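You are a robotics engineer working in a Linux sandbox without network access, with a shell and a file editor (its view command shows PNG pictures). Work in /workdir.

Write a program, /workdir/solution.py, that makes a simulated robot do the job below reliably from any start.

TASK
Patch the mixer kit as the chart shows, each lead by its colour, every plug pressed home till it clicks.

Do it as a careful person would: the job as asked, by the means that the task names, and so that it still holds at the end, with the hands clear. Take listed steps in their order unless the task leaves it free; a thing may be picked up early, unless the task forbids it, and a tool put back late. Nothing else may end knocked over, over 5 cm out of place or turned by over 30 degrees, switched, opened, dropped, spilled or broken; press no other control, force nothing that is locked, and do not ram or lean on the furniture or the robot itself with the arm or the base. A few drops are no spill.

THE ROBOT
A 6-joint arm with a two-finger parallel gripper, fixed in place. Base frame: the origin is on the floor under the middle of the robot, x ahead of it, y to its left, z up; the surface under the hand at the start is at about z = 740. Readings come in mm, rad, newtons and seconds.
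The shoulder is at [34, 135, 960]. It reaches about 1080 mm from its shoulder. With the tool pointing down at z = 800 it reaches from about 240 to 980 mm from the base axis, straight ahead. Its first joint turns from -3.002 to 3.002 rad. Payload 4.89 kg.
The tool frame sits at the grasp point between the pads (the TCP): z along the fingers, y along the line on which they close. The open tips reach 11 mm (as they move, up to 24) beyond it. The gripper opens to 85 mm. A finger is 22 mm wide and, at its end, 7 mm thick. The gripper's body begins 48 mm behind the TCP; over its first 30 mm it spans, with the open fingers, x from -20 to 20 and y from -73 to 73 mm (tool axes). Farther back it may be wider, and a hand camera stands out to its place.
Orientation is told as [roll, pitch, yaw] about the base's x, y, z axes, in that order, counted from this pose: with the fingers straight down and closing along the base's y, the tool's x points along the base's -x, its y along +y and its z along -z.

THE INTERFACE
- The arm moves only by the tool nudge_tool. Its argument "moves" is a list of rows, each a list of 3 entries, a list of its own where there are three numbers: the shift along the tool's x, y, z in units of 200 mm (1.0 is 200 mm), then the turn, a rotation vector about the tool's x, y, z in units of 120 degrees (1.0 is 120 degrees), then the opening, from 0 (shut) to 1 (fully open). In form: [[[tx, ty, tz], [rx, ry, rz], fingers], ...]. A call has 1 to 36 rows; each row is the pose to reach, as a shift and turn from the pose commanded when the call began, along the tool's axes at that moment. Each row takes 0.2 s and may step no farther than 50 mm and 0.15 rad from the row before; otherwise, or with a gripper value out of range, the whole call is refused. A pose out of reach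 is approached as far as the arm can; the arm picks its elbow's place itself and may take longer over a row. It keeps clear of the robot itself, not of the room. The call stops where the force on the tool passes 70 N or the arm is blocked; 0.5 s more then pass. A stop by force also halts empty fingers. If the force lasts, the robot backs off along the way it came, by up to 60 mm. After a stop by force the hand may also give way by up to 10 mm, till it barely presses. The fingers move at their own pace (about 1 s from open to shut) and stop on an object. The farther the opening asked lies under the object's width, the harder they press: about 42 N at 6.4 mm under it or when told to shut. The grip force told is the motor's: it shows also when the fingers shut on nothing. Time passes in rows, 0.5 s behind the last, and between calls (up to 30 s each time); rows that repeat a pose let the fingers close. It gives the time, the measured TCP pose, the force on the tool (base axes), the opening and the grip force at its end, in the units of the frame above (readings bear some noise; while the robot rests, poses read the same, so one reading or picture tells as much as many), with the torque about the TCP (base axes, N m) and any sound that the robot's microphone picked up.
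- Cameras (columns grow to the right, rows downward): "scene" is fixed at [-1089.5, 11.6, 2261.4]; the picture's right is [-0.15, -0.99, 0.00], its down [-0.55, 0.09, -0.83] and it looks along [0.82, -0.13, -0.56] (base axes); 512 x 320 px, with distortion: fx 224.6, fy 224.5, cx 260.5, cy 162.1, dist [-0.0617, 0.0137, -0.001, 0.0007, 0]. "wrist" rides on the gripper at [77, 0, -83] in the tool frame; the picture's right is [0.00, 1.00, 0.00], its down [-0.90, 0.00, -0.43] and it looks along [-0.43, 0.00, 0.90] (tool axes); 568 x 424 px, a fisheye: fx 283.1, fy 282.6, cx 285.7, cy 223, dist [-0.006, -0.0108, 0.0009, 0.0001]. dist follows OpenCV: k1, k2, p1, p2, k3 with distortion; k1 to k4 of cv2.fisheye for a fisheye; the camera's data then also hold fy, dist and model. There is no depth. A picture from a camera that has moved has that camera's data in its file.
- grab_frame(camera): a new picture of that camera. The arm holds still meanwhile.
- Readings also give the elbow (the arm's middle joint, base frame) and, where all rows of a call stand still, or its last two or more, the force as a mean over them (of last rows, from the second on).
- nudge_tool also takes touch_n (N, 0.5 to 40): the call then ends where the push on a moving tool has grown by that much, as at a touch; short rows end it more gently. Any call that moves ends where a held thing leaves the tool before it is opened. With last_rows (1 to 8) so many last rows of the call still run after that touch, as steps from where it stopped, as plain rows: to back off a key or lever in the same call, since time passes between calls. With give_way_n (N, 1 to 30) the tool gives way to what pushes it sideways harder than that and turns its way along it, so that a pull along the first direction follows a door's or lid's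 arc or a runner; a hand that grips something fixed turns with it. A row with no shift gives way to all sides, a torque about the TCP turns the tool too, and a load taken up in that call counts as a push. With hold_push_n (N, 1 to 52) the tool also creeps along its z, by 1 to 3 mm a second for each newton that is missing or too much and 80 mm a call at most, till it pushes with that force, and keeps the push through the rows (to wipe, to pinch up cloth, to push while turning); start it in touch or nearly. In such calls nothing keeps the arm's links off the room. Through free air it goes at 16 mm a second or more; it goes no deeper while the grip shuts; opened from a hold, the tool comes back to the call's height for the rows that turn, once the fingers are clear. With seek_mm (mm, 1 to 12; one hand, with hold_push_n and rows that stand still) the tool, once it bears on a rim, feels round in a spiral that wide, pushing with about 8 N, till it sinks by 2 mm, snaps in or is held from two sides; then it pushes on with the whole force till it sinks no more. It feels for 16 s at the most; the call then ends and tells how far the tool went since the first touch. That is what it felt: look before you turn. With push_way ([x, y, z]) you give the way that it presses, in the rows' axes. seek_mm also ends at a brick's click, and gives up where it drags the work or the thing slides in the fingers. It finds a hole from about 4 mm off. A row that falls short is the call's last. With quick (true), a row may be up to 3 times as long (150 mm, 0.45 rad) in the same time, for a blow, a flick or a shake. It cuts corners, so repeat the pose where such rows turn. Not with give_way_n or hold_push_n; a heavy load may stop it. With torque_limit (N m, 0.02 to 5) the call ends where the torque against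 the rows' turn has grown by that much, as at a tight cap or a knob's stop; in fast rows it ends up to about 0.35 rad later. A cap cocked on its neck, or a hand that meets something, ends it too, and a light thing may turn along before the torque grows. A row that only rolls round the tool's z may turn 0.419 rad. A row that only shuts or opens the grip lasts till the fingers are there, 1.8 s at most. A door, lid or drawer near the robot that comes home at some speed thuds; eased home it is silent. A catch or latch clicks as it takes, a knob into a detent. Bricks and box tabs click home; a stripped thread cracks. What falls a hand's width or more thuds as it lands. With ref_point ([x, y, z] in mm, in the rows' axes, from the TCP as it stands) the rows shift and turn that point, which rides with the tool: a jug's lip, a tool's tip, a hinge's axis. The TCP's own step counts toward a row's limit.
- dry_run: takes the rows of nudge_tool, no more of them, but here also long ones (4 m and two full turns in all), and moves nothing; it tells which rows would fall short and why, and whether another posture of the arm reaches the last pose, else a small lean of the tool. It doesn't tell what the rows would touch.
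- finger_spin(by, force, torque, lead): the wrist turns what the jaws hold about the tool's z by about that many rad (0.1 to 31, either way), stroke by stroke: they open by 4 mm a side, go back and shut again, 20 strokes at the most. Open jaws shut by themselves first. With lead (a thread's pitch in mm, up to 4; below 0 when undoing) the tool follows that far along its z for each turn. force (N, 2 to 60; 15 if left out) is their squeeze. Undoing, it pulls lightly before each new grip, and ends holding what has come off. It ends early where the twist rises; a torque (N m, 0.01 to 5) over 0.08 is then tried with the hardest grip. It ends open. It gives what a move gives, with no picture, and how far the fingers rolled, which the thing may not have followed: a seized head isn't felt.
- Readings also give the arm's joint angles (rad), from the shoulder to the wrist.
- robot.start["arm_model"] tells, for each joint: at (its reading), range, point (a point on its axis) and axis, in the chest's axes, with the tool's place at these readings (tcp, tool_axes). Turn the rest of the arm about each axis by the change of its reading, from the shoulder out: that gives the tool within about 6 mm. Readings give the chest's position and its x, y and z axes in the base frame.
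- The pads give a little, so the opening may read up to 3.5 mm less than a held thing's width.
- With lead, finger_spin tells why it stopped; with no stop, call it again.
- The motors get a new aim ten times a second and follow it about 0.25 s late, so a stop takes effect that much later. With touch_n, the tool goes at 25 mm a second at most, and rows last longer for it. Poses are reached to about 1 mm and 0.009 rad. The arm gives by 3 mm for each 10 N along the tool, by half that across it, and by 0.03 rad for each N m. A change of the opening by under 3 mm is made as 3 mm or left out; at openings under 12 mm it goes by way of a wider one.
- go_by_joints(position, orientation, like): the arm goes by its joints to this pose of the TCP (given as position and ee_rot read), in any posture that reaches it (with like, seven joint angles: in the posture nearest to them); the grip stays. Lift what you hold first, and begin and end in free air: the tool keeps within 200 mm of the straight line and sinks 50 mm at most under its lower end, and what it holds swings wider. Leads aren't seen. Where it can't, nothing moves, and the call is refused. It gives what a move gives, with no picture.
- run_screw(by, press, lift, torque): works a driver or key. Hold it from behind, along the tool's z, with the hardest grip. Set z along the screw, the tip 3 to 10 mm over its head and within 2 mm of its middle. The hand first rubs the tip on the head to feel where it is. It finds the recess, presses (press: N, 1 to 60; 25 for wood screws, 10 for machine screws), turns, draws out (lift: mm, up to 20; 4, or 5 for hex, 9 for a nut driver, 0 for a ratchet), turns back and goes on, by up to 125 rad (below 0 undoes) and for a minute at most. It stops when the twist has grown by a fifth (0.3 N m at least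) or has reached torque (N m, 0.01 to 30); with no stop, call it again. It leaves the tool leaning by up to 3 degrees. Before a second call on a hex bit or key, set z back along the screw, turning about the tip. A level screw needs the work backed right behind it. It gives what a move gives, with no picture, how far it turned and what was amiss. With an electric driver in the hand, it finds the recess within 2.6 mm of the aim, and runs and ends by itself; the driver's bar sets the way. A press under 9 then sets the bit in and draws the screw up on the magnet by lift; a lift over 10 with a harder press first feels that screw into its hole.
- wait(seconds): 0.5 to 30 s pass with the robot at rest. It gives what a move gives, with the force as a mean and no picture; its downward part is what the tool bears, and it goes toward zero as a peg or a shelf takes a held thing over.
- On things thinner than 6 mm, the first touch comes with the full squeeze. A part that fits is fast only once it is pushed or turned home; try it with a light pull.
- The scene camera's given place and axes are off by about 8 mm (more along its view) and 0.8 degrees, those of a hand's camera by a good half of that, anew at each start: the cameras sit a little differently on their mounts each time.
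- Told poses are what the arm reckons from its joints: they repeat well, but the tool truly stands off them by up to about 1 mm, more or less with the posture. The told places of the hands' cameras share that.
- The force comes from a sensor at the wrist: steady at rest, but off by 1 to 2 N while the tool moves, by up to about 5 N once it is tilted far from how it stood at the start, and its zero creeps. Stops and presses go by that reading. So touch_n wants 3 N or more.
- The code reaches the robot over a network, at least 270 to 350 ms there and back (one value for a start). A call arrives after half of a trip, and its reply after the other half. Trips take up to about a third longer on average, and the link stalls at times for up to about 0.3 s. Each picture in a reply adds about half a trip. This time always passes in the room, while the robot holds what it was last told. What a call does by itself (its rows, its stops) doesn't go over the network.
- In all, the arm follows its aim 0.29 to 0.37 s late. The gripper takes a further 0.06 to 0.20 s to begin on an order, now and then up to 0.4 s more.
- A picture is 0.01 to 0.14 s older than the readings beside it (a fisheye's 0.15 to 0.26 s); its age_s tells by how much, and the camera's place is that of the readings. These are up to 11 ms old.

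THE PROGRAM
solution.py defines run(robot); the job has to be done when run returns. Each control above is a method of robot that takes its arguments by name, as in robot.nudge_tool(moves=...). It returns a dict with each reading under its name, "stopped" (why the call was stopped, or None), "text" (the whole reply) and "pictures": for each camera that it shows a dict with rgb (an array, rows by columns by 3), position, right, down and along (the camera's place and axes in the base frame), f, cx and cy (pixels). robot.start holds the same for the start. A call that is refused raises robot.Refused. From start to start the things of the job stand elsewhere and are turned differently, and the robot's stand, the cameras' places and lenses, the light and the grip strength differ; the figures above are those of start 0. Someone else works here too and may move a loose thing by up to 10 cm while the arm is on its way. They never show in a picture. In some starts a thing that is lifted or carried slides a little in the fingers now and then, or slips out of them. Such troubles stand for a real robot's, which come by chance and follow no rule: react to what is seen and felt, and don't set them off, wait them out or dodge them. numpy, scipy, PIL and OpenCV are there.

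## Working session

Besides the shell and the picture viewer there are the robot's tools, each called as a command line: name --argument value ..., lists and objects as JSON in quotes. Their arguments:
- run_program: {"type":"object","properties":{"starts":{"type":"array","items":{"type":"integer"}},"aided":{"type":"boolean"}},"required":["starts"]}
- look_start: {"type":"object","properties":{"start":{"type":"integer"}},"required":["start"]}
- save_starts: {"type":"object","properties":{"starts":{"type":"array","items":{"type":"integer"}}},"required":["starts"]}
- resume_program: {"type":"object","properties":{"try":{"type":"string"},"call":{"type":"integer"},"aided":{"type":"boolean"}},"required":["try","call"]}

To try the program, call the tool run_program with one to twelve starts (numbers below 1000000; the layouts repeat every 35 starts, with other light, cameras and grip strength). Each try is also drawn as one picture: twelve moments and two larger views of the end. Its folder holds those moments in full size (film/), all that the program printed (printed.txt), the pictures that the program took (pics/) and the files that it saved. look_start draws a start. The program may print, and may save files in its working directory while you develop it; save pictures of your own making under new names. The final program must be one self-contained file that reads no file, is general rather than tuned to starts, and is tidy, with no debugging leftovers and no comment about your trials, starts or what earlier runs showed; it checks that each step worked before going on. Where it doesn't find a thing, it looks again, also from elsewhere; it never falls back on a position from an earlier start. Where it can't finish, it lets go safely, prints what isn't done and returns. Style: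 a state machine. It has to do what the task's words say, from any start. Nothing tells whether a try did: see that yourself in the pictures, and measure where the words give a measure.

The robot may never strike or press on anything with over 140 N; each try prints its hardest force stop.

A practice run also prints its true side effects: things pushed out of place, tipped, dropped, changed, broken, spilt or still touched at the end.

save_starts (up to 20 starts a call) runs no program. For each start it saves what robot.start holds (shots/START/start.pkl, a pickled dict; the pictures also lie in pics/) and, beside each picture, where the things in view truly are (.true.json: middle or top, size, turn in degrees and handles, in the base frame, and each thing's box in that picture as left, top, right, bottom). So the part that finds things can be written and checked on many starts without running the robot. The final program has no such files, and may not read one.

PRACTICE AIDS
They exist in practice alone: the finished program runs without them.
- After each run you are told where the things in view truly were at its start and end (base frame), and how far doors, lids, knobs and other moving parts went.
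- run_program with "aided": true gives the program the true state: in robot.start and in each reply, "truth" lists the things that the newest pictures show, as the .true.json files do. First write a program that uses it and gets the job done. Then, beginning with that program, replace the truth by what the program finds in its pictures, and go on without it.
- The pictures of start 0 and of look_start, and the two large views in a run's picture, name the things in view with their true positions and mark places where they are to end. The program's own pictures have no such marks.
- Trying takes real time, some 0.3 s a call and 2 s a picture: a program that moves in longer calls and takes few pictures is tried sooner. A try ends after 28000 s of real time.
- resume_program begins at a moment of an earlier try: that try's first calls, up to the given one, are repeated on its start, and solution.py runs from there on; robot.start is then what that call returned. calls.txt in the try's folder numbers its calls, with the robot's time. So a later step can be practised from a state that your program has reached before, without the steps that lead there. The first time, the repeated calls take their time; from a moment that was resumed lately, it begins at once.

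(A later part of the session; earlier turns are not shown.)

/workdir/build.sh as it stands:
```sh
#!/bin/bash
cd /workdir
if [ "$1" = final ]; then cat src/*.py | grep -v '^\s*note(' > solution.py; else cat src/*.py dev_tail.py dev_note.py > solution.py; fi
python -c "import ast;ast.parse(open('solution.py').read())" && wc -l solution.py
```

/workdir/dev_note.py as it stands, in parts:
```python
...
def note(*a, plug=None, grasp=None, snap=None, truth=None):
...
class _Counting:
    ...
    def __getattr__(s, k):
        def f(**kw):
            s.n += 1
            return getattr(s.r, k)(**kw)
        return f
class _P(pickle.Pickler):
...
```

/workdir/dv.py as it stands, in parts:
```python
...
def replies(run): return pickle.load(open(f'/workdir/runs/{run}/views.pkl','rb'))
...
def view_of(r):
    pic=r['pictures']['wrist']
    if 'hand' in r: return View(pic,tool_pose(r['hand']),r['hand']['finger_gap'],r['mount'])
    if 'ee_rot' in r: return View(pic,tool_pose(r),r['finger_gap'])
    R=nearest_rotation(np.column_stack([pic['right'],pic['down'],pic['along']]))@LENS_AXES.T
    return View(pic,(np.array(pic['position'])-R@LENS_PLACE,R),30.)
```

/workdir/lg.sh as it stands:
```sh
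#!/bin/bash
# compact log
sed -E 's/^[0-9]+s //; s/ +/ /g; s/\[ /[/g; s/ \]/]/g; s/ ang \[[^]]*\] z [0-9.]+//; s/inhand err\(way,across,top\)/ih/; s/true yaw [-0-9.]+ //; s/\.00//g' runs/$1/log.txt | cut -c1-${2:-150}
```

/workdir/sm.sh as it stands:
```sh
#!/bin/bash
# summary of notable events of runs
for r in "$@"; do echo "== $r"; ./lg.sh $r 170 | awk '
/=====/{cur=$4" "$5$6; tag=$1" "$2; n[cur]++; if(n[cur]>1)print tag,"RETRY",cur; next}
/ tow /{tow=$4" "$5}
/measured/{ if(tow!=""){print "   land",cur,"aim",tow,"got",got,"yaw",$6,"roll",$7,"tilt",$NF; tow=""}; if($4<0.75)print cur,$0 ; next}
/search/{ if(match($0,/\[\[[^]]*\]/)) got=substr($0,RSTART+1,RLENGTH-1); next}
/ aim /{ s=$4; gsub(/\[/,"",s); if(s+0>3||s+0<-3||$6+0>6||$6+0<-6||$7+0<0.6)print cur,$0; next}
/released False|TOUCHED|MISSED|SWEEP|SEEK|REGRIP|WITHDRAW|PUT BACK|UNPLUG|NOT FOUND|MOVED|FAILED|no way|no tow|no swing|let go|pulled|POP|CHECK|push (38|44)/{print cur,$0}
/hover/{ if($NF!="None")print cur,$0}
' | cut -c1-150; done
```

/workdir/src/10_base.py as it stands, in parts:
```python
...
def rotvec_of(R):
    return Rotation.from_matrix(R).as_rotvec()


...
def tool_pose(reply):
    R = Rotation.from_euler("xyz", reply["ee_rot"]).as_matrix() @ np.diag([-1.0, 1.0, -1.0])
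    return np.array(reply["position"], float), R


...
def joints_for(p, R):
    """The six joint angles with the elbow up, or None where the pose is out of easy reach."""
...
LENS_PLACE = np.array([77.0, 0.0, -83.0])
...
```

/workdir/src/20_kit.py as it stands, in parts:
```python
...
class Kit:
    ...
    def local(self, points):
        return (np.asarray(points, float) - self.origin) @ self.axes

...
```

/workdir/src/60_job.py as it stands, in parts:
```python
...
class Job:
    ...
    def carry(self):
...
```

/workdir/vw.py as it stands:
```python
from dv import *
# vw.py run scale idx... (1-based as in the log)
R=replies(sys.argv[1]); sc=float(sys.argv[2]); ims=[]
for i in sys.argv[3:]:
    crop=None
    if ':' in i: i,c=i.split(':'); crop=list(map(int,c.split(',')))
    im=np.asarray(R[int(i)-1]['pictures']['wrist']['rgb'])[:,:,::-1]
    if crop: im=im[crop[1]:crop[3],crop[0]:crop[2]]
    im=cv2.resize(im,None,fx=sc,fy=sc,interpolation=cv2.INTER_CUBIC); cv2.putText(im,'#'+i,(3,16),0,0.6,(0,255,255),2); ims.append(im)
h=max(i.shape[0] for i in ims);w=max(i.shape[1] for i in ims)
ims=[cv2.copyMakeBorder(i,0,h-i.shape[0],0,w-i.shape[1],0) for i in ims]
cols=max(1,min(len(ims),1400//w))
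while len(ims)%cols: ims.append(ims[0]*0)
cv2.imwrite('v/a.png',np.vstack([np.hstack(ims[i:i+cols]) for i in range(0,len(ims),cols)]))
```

```bash
cd /workdir && ./sm.sh 022_start1 022_start3 022_start4 | sed -E 's/stopped in row.*/stopped/'
```

```text
== 022_start1
   land green NETWORK aim [426.3 -290.1 got [430. -166.] yaw -76.72 roll 91.01 tilt 82
black ENCODER #25 c76 let go 20 stopped
#26 c80 RETRY black ENCODER
   land black PROGRAM aim [406. -277.1 got [380. -134.] yaw -85.19 roll -0.98 tilt 90
black PROGRAM #38 c127 released False [1. 0.2 -1.5] None 229.40
yellow CAMERAB #42 c140 let go 14.30 stopped
#43 c144 RETRY yellow CAMERAB
   land yellow IN3 aim [292.1 -252.8 got [276. -124.] yaw -58.03 roll -0.04 tilt 76
yellow IN3 #55 c190 released False [0.6 0.1 0.1] None 228.80
red CAMERAA #59 c202 PUT BACK True
red CAMERAA #59 c205 let go 14.30 stopped
#60 c209 RETRY red CAMERAA
   land red CAMERAA aim [212.1 -252.8 got [-15. -170.] yaw 11.90 roll 0 tilt 90
red CAMERAA #64 c220 PUT BACK True
red CAMERAA #64 c223 let go 14.30 stopped
#65 c227 RETRY red CAMERAA
   land red CAMERAA aim [133.1 -285.5 got [-14. -189.] yaw 5.17 roll 0 tilt 90
red IN2 #75 c257 NOT FOUND | [0. -0. 55.] t1 [232. -71. 11.] t74
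red IN2 #75 c257 UNPLUG CAMERA A
red IN2 #75 c261 pulled 14.30 [0.8 -0.5 -0.2] None pop
#77 c273 RETRY red IN2
   land red IN2 aim [-212.1 -252.8 got [-69. -171.] yaw -115.32 roll -0 tilt 90
   land blue IN1 aim [372.1 -252.8 got [279. -148.] yaw -66.61 roll -0.02 tilt 75
== 022_start3
green ROUTER #13 c27 TOUCHED [0.5 0.1 6.2] [1.2 -1.4 1.2]
green ROUTER #13 c27 let go 23 stopped
#14 c31 RETRY green ROUTER
green ROUTER #18 c40 TOUCHED [0.1 -0.2 6.3] [0.8 -1.2 3.3]
green ROUTER #18 c40 let go 25.30 stopped
#19 c44 RETRY green ROUTER
green ROUTER #23 c56 let go 14.70 stopped
#24 c60 RETRY green ROUTER
   land green NETWORK aim [426.3 -290.1 got [453. -165.] yaw -69.14 roll 92.42 tilt 82
black ENCODER #41 c116 TOUCHED [0.2 -0.8 5.6] [-2.2 -3. 1.4]
black ENCODER #41 c116 let go 35.50 stopped
#42 c120 RETRY black ENCODER
black ENCODER #48 c144 released False [-2.8 -0.6 0.6] None 229.76
   land black PROGRAM aim [340.3 -290.1 got [330. -143.] yaw -104.91 roll -2.01 tilt 88
black PROGRAM #52 c153 TOUCHED [-0. 0.3 1.6] [2.6 -1. 1.1]
black PROGRAM #53 c160 MISSED 1
black PROGRAM #55 c175 released False [-2.1 -1.1 0.7] None 228.86
   land yellow IN3 aim [292.1 -252.8 got [286. -111.] yaw -49.80 roll -0.01 tilt 79
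red CAMERAA #73 c245 released False [-1.6 -1.3 1.1] None 228.96
   land red IN2 aim [212.1 -252.8 got [208. -156.] yaw -66.26 roll -0.01 tilt 88
red IN2 #77 c254 TOUCHED [0.1 0.5 3.2] [2.4 -1.2 0.8]
#78 c261 RETRY red IN2
red IN2 #83 c275 aim [-0.1 0.] 7.16 0.74 | ih [0.1 0.3 -0.8] tilt 4
red IN2 #83 c277 MISSED 1
red IN2 #85 c290 released False [-1.2 -1. 1.1] None 229.76
   land blue IN1 aim [372.1 -252.8 got [284. -133.] yaw -68.80 roll -0.02 tilt 76
== 022_start4
   land green NETWORK aim [426.3 -290.1 got [419. -175.] yaw -79.33 roll 90.87 tilt 82
   land black PROGRAM aim [340.3 -290.1 got [374. -156.] yaw -77.17 roll -1.79 tilt 82
black PROGRAM #34 c109 released False [-2. 0. 0.2] None 226.66
yellow CAMERAB #38 c122 let go 14.40 stopped
#39 c126 RETRY yellow CAMERAB
   land yellow IN3 aim [292.1 -252.8 got [254. -104.] yaw -56.98 roll -0.01 tilt 77
yellow IN3 #51 c164 aim [-0.7 0.] -0.74 0.59 | ih [-0.5 0.1 -0.6] tilt 1
red CAMERAA #56 c182 TOUCHED [0.2 -0.3 11.2] [-0.6 0.6 -0.9]
red CAMERAA #56 c182 let go 26 stopped
#57 c186 RETRY red CAMERAA
red CAMERAA #61 c195 TOUCHED [0. -0.3 10.8] [-0.1 0.2 0.]
red CAMERAA #61 c195 let go 25.60 stopped
#62 c199 RETRY red CAMERAA
red CAMERAA #66 c208 TOUCHED [-0. -0.3 9.] [-0.7 0.7 -1.2]
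red CAMERAA #66 c208 let go 26 stopped
#67 c212 RETRY red CAMERAA
red CAMERAA #71 c221 TOUCHED [0.2 0.8 4.5] [-0.5 0.4 1.6]
red CAMERAA #71 c225 let go 14 stopped
#72 c229 RETRY red CAMERAA
   land red IN2 aim [212.1 -252.8 got [152. -146.] yaw -67.52 roll 0.01 tilt 89
red IN2 #85 c277 released False [-1.2 1.4 -1.2] None 227.56
blue CAMERAC #89 c286 TOUCHED [-0.3 -0.3 7.8] [-1.4 1. -0.9]
blue CAMERAC #89 c286 let go 26 stopped
#90 c290 RETRY blue CAMERAC
blue CAMERAC #94 c299 TOUCHED [0.1 0.1 11.] [-0.2 0.8 0.4]
blue CAMERAC #94 c299 let go 26 stopped
#95 c303 RETRY blue CAMERAC
blue CAMERAC #99 c312 TOUCHED [0.1 0.4 5.6] [-1.2 1.3 -0.5]
blue CAMERAC #99 c312 let go 26 stopped
#100 c316 RETRY blue CAMERAC
blue CAMERAC #104 c325 TOUCHED [-0. -0.4 9.3] [-0.8 0.6 -1.1]
blue CAMERAC #104 c325 let go 26 stopped
#105 c329 RETRY blue CAMERAC
blue CAMERAC #109 c338 TOUCHED [-0.4 -0.1 1.7] [-1.8 1.1 0.4]
blue CAMERAC #110 c346 MISSED 1
   land blue IN1 aim [372.1 -252.8 got [290. -104.] yaw -44.53 roll 0.01 tilt 65
```

```bash
cd /workdir && ./sm.sh 022_start2 | sed -E 's/stopped in row.*/stopped/'
```

```text
== 022_start2
   land green ROUTER aim [426.3 -290.1 got [472. 44.] yaw [0.9 roll 1.8 tilt one
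green ROUTER #13 c29 hover -90 0 [0.9 1.8 -0.7] stopped
#14 c33 RETRY green ROUTER
   land green NETWORK aim [492. -277.1 got [416. -76.] yaw -63.41 roll 90.09 tilt 86
green NETWORK #25 c70 let go 12.90 stopped
#26 c74 RETRY green NETWORK
#31 c84 RETRY green NETWORK
green NETWORK #38 c99 TOUCHED [0.9 -0.7 6.1] [2.1 0.2 -1.1]
green NETWORK #38 c99 let go 25.50 stopped
#39 c103 RETRY green NETWORK
green NETWORK #39 c103 UNPLUG ROUTER
green NETWORK #39 c107 pulled 15.20 [0.3 -0.2 -1.7] None pop
#41 c120 RETRY green NETWORK
   land green NETWORK aim [237.7 -290.1 got [248. -114.] yaw -145.64 roll -11.04 tilt 86
green NETWORK #45 c131 hover -90 0 [0.8 0.8 -0.3] stopped
#46 c135 RETRY green NETWORK
green NETWORK #50 c144 TOUCHED [0.8 -0.3 0.3] [2.3 2.9 -0.7]
   land black PROGRAM aim [340.3 -290.1 got [296. -140.] yaw -104.82 roll -7.69 tilt 79
black PROGRAM #64 c196 aim [-0.9 0.] 12.15 0.64 | ih [0.3 -0.2 0.1] tilt 25
black PROGRAM #64 c198 WITHDRAW 20.40 [0.1 0. -1.4]
black PROGRAM #64 c198 PUT BACK True
black PROGRAM #64 c200 let go 20 stopped
#65 c204 RETRY black PROGRAM
black PROGRAM #68 c210 measured 0.62 2 -64.61 12.91 | err [1.1 -0.3 0.3] tilt 61
black PROGRAM #70 c217 aim [-3.4 0.] 5.04 0.74 | ih [-1.6 -0.4 -0.2] tilt 7
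black PROGRAM #70 c219 MISSED 1
black PROGRAM #71 c223 aim [-3.7 0.1] 2.86 0.64 | ih [-1.8 -0.7 -0.1] tilt 2
black PROGRAM #71 c227 MISSED 2
black PROGRAM #72 c231 aim [-3.8 0.3] 0.06 0.70 | ih [-1.9 -0.3 0.4] tilt 1
black PROGRAM #73 c241 released False [0.3 0.1 -1.] None 229.17
yellow CAMERAB #77 c253 PUT BACK True
yellow CAMERAB #77 c256 let go 14.40 stopped
#78 c260 RETRY yellow CAMERAB
   land yellow CAMERAB aim [292.1 -252.8 got [65. -130.] yaw 14.31 roll 0 tilt 90
yellow CAMERAB #82 c271 PUT BACK True
yellow CAMERAB #82 c274 let go 14.10 stopped
#83 c278 RETRY yellow CAMERAB
   land yellow CAMERAB aim [213.1 -285.5 got [136. -201.] yaw -0.93 roll 0 tilt 90
yellow CAMERAB #87 c289 PUT BACK True
yellow CAMERAB #87 c291 let go 14.10 stopped
#88 c295 RETRY yellow CAMERAB
   land yellow CAMERAB aim [350.3 -189.3 got [225. -235.] yaw -153.83 roll -0 tilt 90
   land yellow IN3 aim [-53.1 -285.5 got [65. -129.] yaw -100.68 roll -0 tilt 72
yellow IN3 #100 c335 SWEEP 1
yellow IN3 #101 c343 SWEEP 2
yellow IN3 #103 c359 released False [-1. -2.2 -0.4] None 228.47
red CAMERAA #107 c371 PUT BACK True
red CAMERAA #107 c374 let go 14.10 stopped
#108 c378 RETRY red CAMERAA
   land red CAMERAA aim [212.1 -252.8 got [-14. -129.] yaw 20.62 roll -0 tilt 90
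red CAMERAA #112 c390 PUT BACK True
red CAMERAA #112 c393 let go 14.10 stopped
#113 c397 RETRY red CAMERAA
   land red CAMERAA aim [133.1 -285.5 got [47. -224.] yaw -22.23 roll -0.01 tilt 96
red CAMERAA #117 c408 PUT BACK True
red CAMERAA #117 c411 let go 14.10 stopped
#118 c415 RETRY red CAMERAA
   land red CAMERAA aim [270.3 -189.3 got [-12. -134.] yaw 64.02 roll -0.01 tilt 90
red CAMERAA #122 c423 MOVED 0.44 [-6.1 -1.6 -0.1]
#122 c423 RETRY red CAMERAA
red CAMERAA #126 c431 MOVED 0.47 [-6.1 -1.9 -0.1]
#126 c431 RETRY red CAMERAA
red CAMERAA #130 c444 let go 14.10 None
#131 c448 RETRY red CAMERAA
   land red IN2 aim [-212.1 -252.8 got [-138. -78.] yaw -103.53 roll 0.01 tilt 83
red IN2 #144 c495 released False [-0.5 -2.6 -0.9] None 229.97
blue CAMERAC #148 c507 PUT BACK True
blue CAMERAC #148 c510 let go 14.40 stopped
#149 c514 RETRY blue CAMERAC
   land blue CAMERAC aim [372.1 -252.8 got [-2. -192.] yaw 20.81 roll -0 tilt 90
blue CAMERAC #153 c525 PUT BACK True
blue CAMERAC #153 c528 let go 14.40 stopped
#154 c532 RETRY blue CAMERAC
   land blue CAMERAC aim [293.1 -285.5 got [-9. -226.] yaw 21.77 roll -0.01 tilt 90
blue CAMERAC #158 c543 PUT BACK True
blue CAMERAC #158 c546 let go 14.40 stopped
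#159 c550 RETRY blue CAMERAC
   land blue CAMERAC aim [430.3 -189.3 got [70. -117.] yaw 10.08 roll 0 tilt 90
blue CAMERAC #163 c561 PUT BACK True
blue CAMERAC #163 c564 let go 14.10 None
#164 c568 RETRY blue CAMERAC
   land blue CAMERAC aim [-52.1 -252.8 got [-3. -230.] yaw -164.66 roll 0.01 tilt 90
blue CAMERAC #168 c579 PUT BACK True
blue CAMERAC #168 c583 let go 14.40 stopped
#169 c587 RETRY blue CAMERAC
   land blue CAMERAC aim [26.9 -285.5 got [-20. -213.] yaw -170.14 roll 0.04 tilt 90
blue CAMERAC #172 c593 measured 0.32 2 -170.14 0.04 | err [-69.5 31. 77.6] tilt 90
#172 c593 RETRY blue CAMERAC
blue CAMERAC #176 c604 PUT BACK True
blue CAMERAC #176 c607 let go 14.10 stopped
#177 c611 RETRY blue CAMERAC
   land blue CAMERAC aim [-52.1 -252.8 got [149. -124.] yaw 44.50 roll 0 tilt 90
blue CAMERAC #181 c622 PUT BACK True
blue CAMERAC #181 c625 let go 14.40 stopped
#182 c629 RETRY blue CAMERAC
   land blue CAMERAC aim [372.1 -252.8 got [160. -220.] yaw 9.43 roll 0.01 tilt 103
blue CAMERAC #186 c640 PUT BACK True
blue CAMERAC #186 c643 let go 14.10 stopped
```

```bash
cd /workdir && grep -B3 'PUT BACK' runs/022_start2/log.txt | grep -E 'tow|hover' | sed -n '3,12p' | cut -c1-200; grep -B3 'PUT BACK' runs/022_start1/log.txt | grep -E 'tow|hover'| cut -c1-200; head -1 runs/022_start2/log.txt; ls runs/022_start2/st25* runs/022_start1/st20*; grep -E '^(25[0-4]) ' runs/022_start2/calls.txt
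```

```text
607s #77 c253 hover -180.00 14.40 [-1.6 -1.8 -0.5] None
650s #82 c270 tow [ 213.1 -285.5    7. ] 174.68 53
658s #82 c271 hover -180.00 14.10 [-1.3 -1.9 -0.7] None
702s #87 c288 tow [ 350.3 -189.3    7. ] -155.32 52
709s #87 c289 hover -180.00 14.40 [-0.8 -1.5 -0.5] None
897s #107 c369 tow [ 212.1 -252.8    7. ] -170.32 57
907s #107 c371 hover -180.00 14.40 [-0.9 -2.  -1. ] None
951s #112 c388 tow [ 133.1 -285.5    7. ] 174.68 55
960s #112 c390 hover -180.00 14.10 [-0.7 -2.2 -0.9] None
1006s #117 c407 tow [ 270.3 -189.3    7. ] -155.32 50
494s #59 c200 tow [ 212.1 -252.8    7. ] -170.32 57
504s #59 c202 hover -180.00 14.30 [0.5 0.1 0.2] None
547s #64 c219 tow [ 133.1 -285.5    7. ] 174.68 53
555s #64 c220 hover -180.00 14.30 [0.8 0.  0.4] None
19s #6 c12 kit [274.9 565.9 740.9   5.5] 0.44 37 base [ 205.3 -594.7   -0.9]
runs/022_start1/st200_033_carry.pkl
runs/022_start1/st202_034_lay_down.pkl
runs/022_start1/st209_035_next_plug.pkl
runs/022_start2/st251_041_carry.pkl
runs/022_start2/st253_042_lay_down.pkl
250 596.0 s nudge_tool
251 597.8 s nudge_tool
252 606.1 s nudge_tool
253 607.4 s nudge_tool
254 615.7 s nudge_tool
```

```bash
cd /workdir && python - <<'EOF'
from dv import *
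for run in ('022_start2','022_start3','020_start30'):
    R=replies(run); d=[]
    for r in R:
        p,Rr=tool_pose(r['hand']); d.append(np.array(r['pictures']['wrist']['position'])-(p+Rr@LENS_PLACE))
    d=np.array(d); m=np.median(d,axis=0); e=np.linalg.norm(d-m,axis=1)
    print(run,m,np.percentile(e,[25,50,75,90,97,100]))
print([k for k in R[20] if k not in('pictures','truth','hand')]); print(R[20]['text'][:300]); print(R[20]['hand']['text'])
EOF
```

```text
022_start2 [-1.05  0.69 -0.77] [0.25 0.35 0.5  0.65 0.89 1.15]
022_start3 [ 0.97  1.42 -0.98] [0.26 0.36 0.52 0.68 0.83 1.1 ]
020_start30 [-0.68 -1.2  -0.76] [0.32 0.53 0.62 0.85 1.08 1.85]
['stopped', 'text', 'taken', 'mount', 'call']
taken
time: 117.2
position: [450.4, -301.9, 800.3]
ee_rot: [0.002, 0.73, 0.564]
wrist_force: [1.7, -2.1, -0.5]
ft_torque: [0.19, 0.25, -0.23]
finger_gap: 31.6
grasp_force: 0.1
joint angles: [-0.627, 0.545, 0.0, 1.943, 2.166, 2.236, -1.079]
elbow: [242.0, -123.1, 1324.1]
joints allow a turn about the tool's z of: [4.014, -1.92]
chest position: [-0.1, 0.1, 960.1]
chest axes: [[1.0, 0.0, 0.0], [0.0, 1.0, 0.0], [0.0, 0.0, 1.0]]
```

```bash
cd /workdir && python - <<'EOF'
s=open('dev_note.py').read()
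s=s.replace('''            return getattr(s.r, k)(**kw)
''','''            r = getattr(s.r, k)(**kw)
            if k != "grab_frame":
                with open("replies.txt", "a") as f:
                    m = kw.get("moves", [[[0, 0, 0], 0, 0]])
                    print(s.n, k, len(m), np.array(m[-1][0]) * 200, {a: b for a, b in kw.items() if a not in ("moves", "push_way")}, "|", r["position"], r["wrist_force"], r["finger_gap"], r.get("heard"), r["stopped"],
                          [l for l in r["text"].split("\\n") if l.split(":")[0] not in r and not l.startswith("joints allow")], file=f)
            return r
''')
open('dev_note.py','w').write(s)
EOF
cat > dev_tail.py <<'EOF'


RESUME = ("022_start1", 200)
SNAP = True
KEEP = ("next_plug", "carry", "aim", "lay_down", "pick_up")
def _carry(job):
    hand = job.hand; fol = hand.follow
    def stepwise(poses, *a, **k):
        n = len(poses); cuts = [0, n - 36] + list(range(n - 24, n + 1, 2))
        for i, j in zip(cuts, cuts[1:]):
            ok = fol(poses[i:j])
            r = hand.robot.grab_frame(camera="scene")
            p, R = hand.pose
            note("step", j, ok, "face", job.kit.local(p + R @ job.grasp.face), "err", p - poses[j - 1][0], np.array(hand.reply["joint angles"]),
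                 [(job.kit.local(t["centre"]), t["tilt"]) for t in r["truth"] if t["name"] == job.colour + " plug"])
        return True
    hand.follow = stepwise
    job.carry()
    return None
HOOKS = {"carry": _carry}
EOF
./build.sh
```

```text
1725 solution.py
```

resume_program --try "022_start1" --call 200 --aided true

```text
start 1: the program crashed; ended at 510 s after 11 calls; force stops 0; side effects: wj red lead a is still touched; picture: runs/023_start1/film.png
truly, at the start (base frame, mm): red lead middle [233.0, 756.0, 743.0]; red plug middle [314.0, 670.0, 747.0], turned -126.0 degrees; red plug middle [340.0, 705.0, 747.0], turned -126.0 degrees; yellow lead middle [401.0, 861.0, 743.0]; yellow plug middle [454.0, 755.0, 747.0], turned -142.0 degrees; blue lead middle [199.0, 511.0, 743.0]; blue plug middle [287.0, 433.0, 747.0], turned -121.0 degrees; blue plug middle [310.0, 470.0, 747.0], turned -121.0 degrees; black plug middle [841.0, 308.0, 746.0], turned 61.0 degrees
truly, at the end (base frame, mm): red lead middle [349.0, 290.0, 1126.0]; red plug middle [318.0, 275.0, 1236.0], turned 56.0 degrees; red plug middle [378.0, 285.0, 922.0], turned -22.0 degrees; yellow lead middle [537.0, 478.0, 810.0]; yellow plug middle [438.0, 475.0, 795.0], turned 45.0 degrees; yellow plug middle [581.0, 505.0, 807.0], turned 176.0 degrees; blue lead middle [228.0, 550.0, 745.0]; blue plug middle [304.0, 462.0, 747.0], turned 37.0 degrees; blue plug middle [322.0, 489.0, 748.0], turned 63.0 degrees; black lead middle [558.0, 466.0, 827.0]; black plug middle [555.0, 357.0, 796.0], turned 135.0 degrees; black plug middle [622.0, 464.0, 808.0], turned -45.0 degrees; green lead middle [692.0, 349.0, 829.0]; green plug middle [663.0, 423.0, 806.0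], turned 134.0 degrees; green plug middle [616.0, 296.0, 794.0], turned 135.0 degrees
END 6
Traceback (most recent call last):
  File "solution.py", line 1721, in run
    if state.__name__ in HOOKS: state = HOOKS[state.__name__](job)
                                        ~~~~~~~~~~~~~~~~~~~~~^^^^^
  File "solution.py", line 1643, in _carry
    job.carry()
    ~~~~~~~~~^^
  File "solution.py", line 1495, in carry
    arrived = self.tow(hover) if self.tether is None else self.swing(hover)
              ~~~~~~~~^^^^^^^
  File "solution.py", line 1252, in tow
    return self.hand.follow(poses)
           ~~~~~~~~~~~~~~~~^^^^^^^
  File "solution.py", line 1636, in stepwise
    ok = fol(poses[i:j])
  File "solution.py", line 1070, in follow
    self.reply = self.robot.nudge_tool(moves=moves, **options)
                 ~~~~~~~~~~~~~~~~~~~~~^^^^^^^^^^^^^^^^^^^^^^^^
  File "solution.py", line 1691, in f
    r = getattr(s.r, k)(**kw)
Refused: row 1 steps farther than a row can; nothing moved
```

```bash
cd /workdir && cut -c1-260 runs/023_start1/log.txt; cut -c1-300 runs/023_start1/replies.txt
```

```text
494s #0 c200 tow [ 212.1 -252.8    7. ] -170.32 57
500s #0 c202 step 21 True face [-123.4   16.3  377.6] err [-1.7 -0.7  0.2] [1.2 0.6 0.  0.9 1.2 2.2 1.2] [[[-127.9   21.   390.9] 25] [[-133.2  105.2   76.9] 7]]
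504s #0 c204 step 33 True face [  -1.8 -174.1  479. ] err [-0.1 -0.6 -1. ] [ 1.1 -0.   0.   1.4  1.3  2.1  1.8] [[[  -1.9 -174.3  493.9] 0] [[   8.5 -125.5  180.9] 2]]
506s #0 c206 step 35 True face [  69.  -199.8  479.8] err [ 0.1  0.7 -0.2] [ 1.  -0.2  0.   1.5  1.3  2.1  1.6] [[[  68.9 -199.5  494.9] 1] [[ 123.1 -150.5  184.9] 8]]
507s #0 c208 step 37 True face [ 137.  -225.5  480.7] err [-2.   3.3  0.7] [ 0.8 -0.3  0.   1.6  1.4  2.1  1.4] [[[ 137.6 -225.4  495.9] 0] [[ 180.6 -187.7  182.9] 7]]
509s #0 c210 step 39 False face [ 136.9 -225.5  480.6] err [-33.6  72.6   0.6] [ 0.8 -0.3  0.   1.6  1.4  2.1  1.4] [[[ 137.6 -225.4  495.9] 0] [[ 143.  -174.4  180.9] 1]]
201 nudge_tool 21 [ 338.4   34.2 -180.1] {} | [290.5, 643.0, 1145.9] [0.5, -0.1, -0.1] 14.3 None None []
203 nudge_tool 12 [  43.1 -246.1  -27.9] {} | [243.5, 418.9, 1249.9] [0.3, 0.4, 0.0] 14.3 None None []
205 nudge_tool 2 [-57.3 -37.8  31.7] {} | [275.3, 350.9, 1250.7] [0.4, -0.1, -0.2] 14.3 None None []
207 nudge_tool 2 [-57.5 -38.4  33.3] {} | [304.8, 284.3, 1251.6] [0.9, 0.9, 0.5] 14.3 None None []
209 nudge_tool 2 [-60.  -39.3  35.3] {} | [304.8, 284.4, 1251.5] [0.6, 1.0, 0.6] 14.3 None None []
```

```bash
cd /workdir && cat > dev_tail.py <<'EOF'


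RESUME = ("022_start1", 200)
SNAP = True
KEEP = ("next_plug", "carry", "aim", "lay_down", "pick_up")
def _carry(job):
    hand = job.hand; fol = hand.follow
    def rows(poses):
        p0, R0 = hand.pose
        return [[(R0.T @ (p - p0) / 200).tolist(), (rotvec_of(R0.T @ R) / math.radians(120)).tolist(), 0] for p, R in poses]
    def stepwise(poses, *a, **k):
        r = hand.robot.r.dry_run(moves=rows(poses[1::2]))
        print({a: b for a, b in r.items()})
        fol(poses[:37]); print(hand.reply["text"])
        r = hand.robot.r.dry_run(moves=rows(poses[37:]))
        print(r["text"])
        fol(poses[37:39]); print(hand.reply["text"])
        for q in poses[35:44]: print(np.round(joints_for(*q), 2).tolist(), q[0])
        return True
    hand.follow = stepwise
    job.carry()
    return None
HOOKS = {"carry": _carry}
EOF
./build.sh
```

```text
1728 solution.py
```

resume_program --try "022_start1" --call 200

```text
start 1: the program ran to its end; ended at 506 s after 5 calls; force stops 0; side effects: wj red lead a is still touched; picture: runs/024_start1/film.png
truly, at the start (base frame, mm): red lead middle [233.0, 756.0, 743.0]; red plug middle [314.0, 670.0, 747.0], turned -126.0 degrees; red plug middle [340.0, 705.0, 747.0], turned -126.0 degrees; yellow lead middle [401.0, 861.0, 743.0]; yellow plug middle [454.0, 755.0, 747.0], turned -142.0 degrees; blue lead middle [199.0, 511.0, 743.0]; blue plug middle [287.0, 433.0, 747.0], turned -121.0 degrees; blue plug middle [310.0, 470.0, 747.0], turned -121.0 degrees; black plug middle [841.0, 308.0, 746.0], turned 61.0 degrees
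truly, at the end (base frame, mm): red lead middle [349.0, 311.0, 1130.0]; red plug middle [318.0, 275.0, 1235.0], turned 57.0 degrees; red plug middle [376.0, 341.0, 928.0], turned -16.0 degrees; yellow lead middle [537.0, 478.0, 810.0]; yellow plug middle [438.0, 475.0, 795.0], turned 45.0 degrees; yellow plug middle [581.0, 505.0, 807.0], turned 176.0 degrees; blue lead middle [228.0, 550.0, 745.0]; blue plug middle [304.0, 462.0, 747.0], turned 37.0 degrees; blue plug middle [322.0, 489.0, 748.0], turned 63.0 degrees; black lead middle [558.0, 466.0, 827.0]; black plug middle [555.0, 357.0, 796.0], turned 135.0 degrees; black plug middle [622.0, 464.0, 808.0], turned -45.0 degrees; green lead middle [692.0, 349.0, 829.0]; green plug middle [663.0, 423.0, 806.0], turned 134.0 degrees; green plug middle [616.0, 296.0, 794.0], turned 135.0 degrees
{'stopped': None, 'text': "would fall short: row 19, 20, 21, 22, 23, 24, 27, 28 (row 19: the arm would meet the robot's body; short by 44.0 mm and 0.0 rad; another posture of the arm reaches the last pose)", 'would fall short': "row 19, 20, 21, 22, 23, 24, 27, 28 (row 19: the arm would meet the robot's body; short by 44.0 mm and 0.0 rad; another posture of the arm reaches the last pose)", 'pictures': {}}
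time: 504.1
position: [305.7, 284.1, 1251.3]
ee_rot: [0.003, -0.524, -0.623]
wrist_force: [0.8, -0.1, 0.4]
ft_torque: [0.0, 0.2, 0.0]
finger_gap: 14.3
grasp_force: 35.0
joint angles: [0.82, -0.293, 0.0, 1.642, 1.426, 2.089, 1.422]
elbow: [-28.9, -84.8, 1367.1]
out of reach, approached as far as the arm can: row 1 (row 1: the arm would meet the robot's body; short by 4.0 mm and 0.0 rad)
joints allow a turn about the tool's z of: [1.571, -4.363]
chest position: [-0.1, -0.0, 960.1]
chest axes: [[1.0, 0.0, 0.0], [0.0, 1.0, 0.0], [0.0, 0.0, 1.0]]
would fall short: row 1, 2, 3, 4, 5, 6, 7, 8, 9, 10, 11 (row 1: the arm would meet the robot's body; short by 41.0 mm and 0.0 rad; another posture of the arm reaches the last pose)
time: 505.7
position: [305.7, 284.1, 1251.1]
ee_rot: [0.003, -0.524, -0.623]
wrist_force: [0.9, 0.1, 0.3]
ft_torque: [-0.02, 0.22, -0.01]
finger_gap: 14.3
grasp_force: 35.1
joint angles: [0.82, -0.293, 0.0, 1.642, 1.426, 2.089, 1.422]
elbow: [-28.9, -84.8, 1367.1]
out of reach, approached as far as the arm can: row 1 (row 1: the arm would meet the robot's body; short by 41.0 mm and 0.0 rad)
joints allow a turn about the tool's z of: [1.571, -4.363]
chest position: [-0.1, -0.0, 960.1]
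chest axes: [[1.0, 0.0, 0.0], [0.0, 1.0, 0.0], [0.0, 0.0, 1.0]]
[0.91, -0.23, 1.59, 1.38, 2.09, 1.52] [ 291.   315.6 1250.9]
[0.81, -0.3, 1.65, 1.43, 2.09, 1.41] [ 306.8  281.  1250.9]
[0.71, -0.36, 1.7, 1.48, 2.08, 1.29] [ 322.6  246.4 1250.9]
[0.59, -0.42, 1.75, 1.53, 2.06, 1.16] [ 338.4  211.8 1250.9]
[0.59, -0.43, 1.85, 1.62, 2.06, 1.16] [ 338.4  211.8 1214.5]
[0.59, -0.44, 1.95, 1.71, 2.06, 1.16] [ 338.4  211.8 1178.2]
[0.59, -0.45, 2.05, 1.8, 2.06, 1.16] [ 338.4  211.8 1141.9]
[0.59, -0.44, 2.14, 1.9, 2.06, 1.16] [ 338.4  211.8 1105.5]
[0.59, -0.42, 2.22, 2.0, 2.06, 1.16] [ 338.4  211.8 1069.2]
END 6
```

```bash
cd /workdir && ./lg.sh 022_start4 150 | grep -A8 '===== red CAMERA' | head -9; ./lg.sh 022_start4 150 | grep -A6 '===== blue CAMERA' | head -7;  python vw.py 022_start4 1.6 54:150,40,430,284 56:150,180,430,424 87:150,40,430,284 89:150,180,430,424 && cp v/a.png v/b.png && python vw.py 022_start3 1.6 11:150,40,430,284 13:150,180,430,424 && python - <<'EOF'
import cv2,numpy as np
a=cv2.imread('/workdir/v/a.png');b=cv2.imread('/workdir/v/b.png'); h,w=a.shape[:2]
b[h:,w//2:]=a; cv2.imwrite('/workdir/v/a.png',b)
EOF
```

```text
#52 c173 ===== red CAMERA A
#53 c175 search [-135.5 43.6] [[-134. 63.] [-133. 42.]] [25.50 25.43]
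#55 c179 rolls [[0.89 0]]
#55 c179 measured 0.89 2 14.18 0.01 | err [-0.1 0.7 0.4] tilt 90
#55 c179 grasp 30 26 True
#56 c182 TOUCHED [0.2 -0.3 11.2] [-0.6 0.6 -0.9]
#56 c182 let go 26 stopped in row 4: the force on the tool changed by as much as was asked; the commanded pose now lies on the row's line, as far alon
#57 c186 laid
#57 c186 ===== red CAMERA A
#85 c277 ===== blue CAMERA C
#86 c279 search [-130.3 -93.7] [[-128. -68.] [-120. -49.]] [25.06 25.11]
#88 c283 rolls [[0.85 0]]
#88 c283 measured 0.85 2 4.75 0.02 | err [0.3 -0. 0.6] tilt 90
#88 c283 grasp 45 26 True
#89 c286 TOUCHED [-0.3 -0.3 7.8] [-1.4 1. -0.9]
#89 c286 let go 26 stopped in row 4: the force on the tool changed by as much as was asked; the commanded pose now lies on the row's line, as far alon
```

View /workdir/v/a.png

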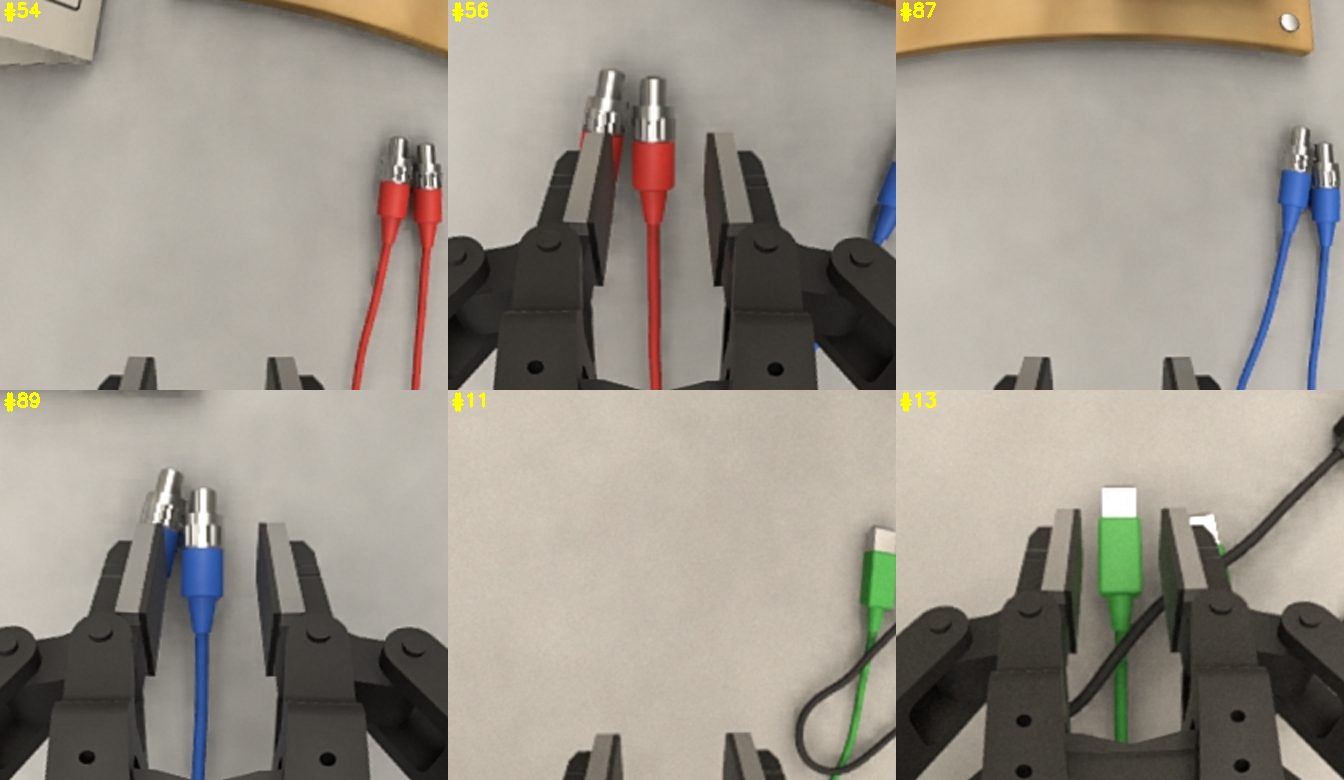

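```bash
cd /workdir && ./lg.sh 022_start3 150 | grep -A6 'c254 TOUCHED' | head -7; ./lg.sh 022_start2 150 | sed -n '/c70 let go/,/c99 let go/p' | grep -v rolls;  ./lg.sh 022_start2 150 | grep -B4 'c423 MOVED'; python vw.py 022_start2 1.6 120:150,40,430,284 122:150,180,430,424 64:150,180,430,424 63:150,180,430,424 100:150,130,430,374 101:150,130,430,374
```

```text
#77 c254 TOUCHED [0.1 0.5 3.2] [2.4 -1.2 0.8]
#77 c256 gripped 14.40 37.80 | err [0.1 0. -1.2] tilt 88
#77 c257 hover 180 0 [1.5 -1.2 0.7] stopped in row 4: the held thing left the tool; the commanded pose is now the measured one
#77 c257 let go 0 stopped in row 4: the held thing left the tool; the commanded pose is now the measured one
#78 c261 laid
#78 c261 ===== red IN 2
#79 c263 search [178.6 -128.3] [[211. -154.] [82. -27.]] [1.90]
#25 c70 let go 12.90 stopped in row 5: the force on the tool changed by as much as was asked; the commanded pose now lies on the row's line, as far al
#26 c74 laid
#26 c74 ===== green NETWORK
#27 c76 search [402.2 -217.4] [[400. -59.]] []
#28 c78 search [450. -110.] [[401. -61.]] []
#29 c80 search [160. -120.] [[403. -58.] [394. 65.]] [1.51]
#31 c84 measured 0.92 2 -120.22 0.30 | err [-0. -0.1 1.6] tilt 90
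#31 c84 ===== green NETWORK
#32 c86 search [403. -58.] [[400. -61.]] []
#33 c88 search [450. -110.] [[400. -60.]] []
#34 c90 search [500. 110.] [[400. -64.]] []
#35 c92 search [160. -120.] [[403. -58.]] [13.51]
#37 c96 measured 0.92 2 -120.12 -0.41 | err [-0.1 0. 1.4] tilt 90
#37 c96 grasp 45 27 True
#38 c99 TOUCHED [0.9 -0.7 6.1] [2.1 0.2 -1.1]
#38 c99 let go 25.50 stopped in row 4: the force on the tool changed by as much as was asked; the commanded pose now lies on the row's line, as far al
#119 c417 search [-30.1 -131.] [[-12. -134.] [-23. -106.]] [24.52 1.93]
#121 c421 rolls [[0.92 0]]
#121 c421 measured 0.92 2 64.02 -0.01 | err [-0.4 -0.6 1.2] tilt 90
#121 c421 grasp 0 26 True
#122 c423 MOVED 0.44 [-6.1 -1.6 -0.1]
```

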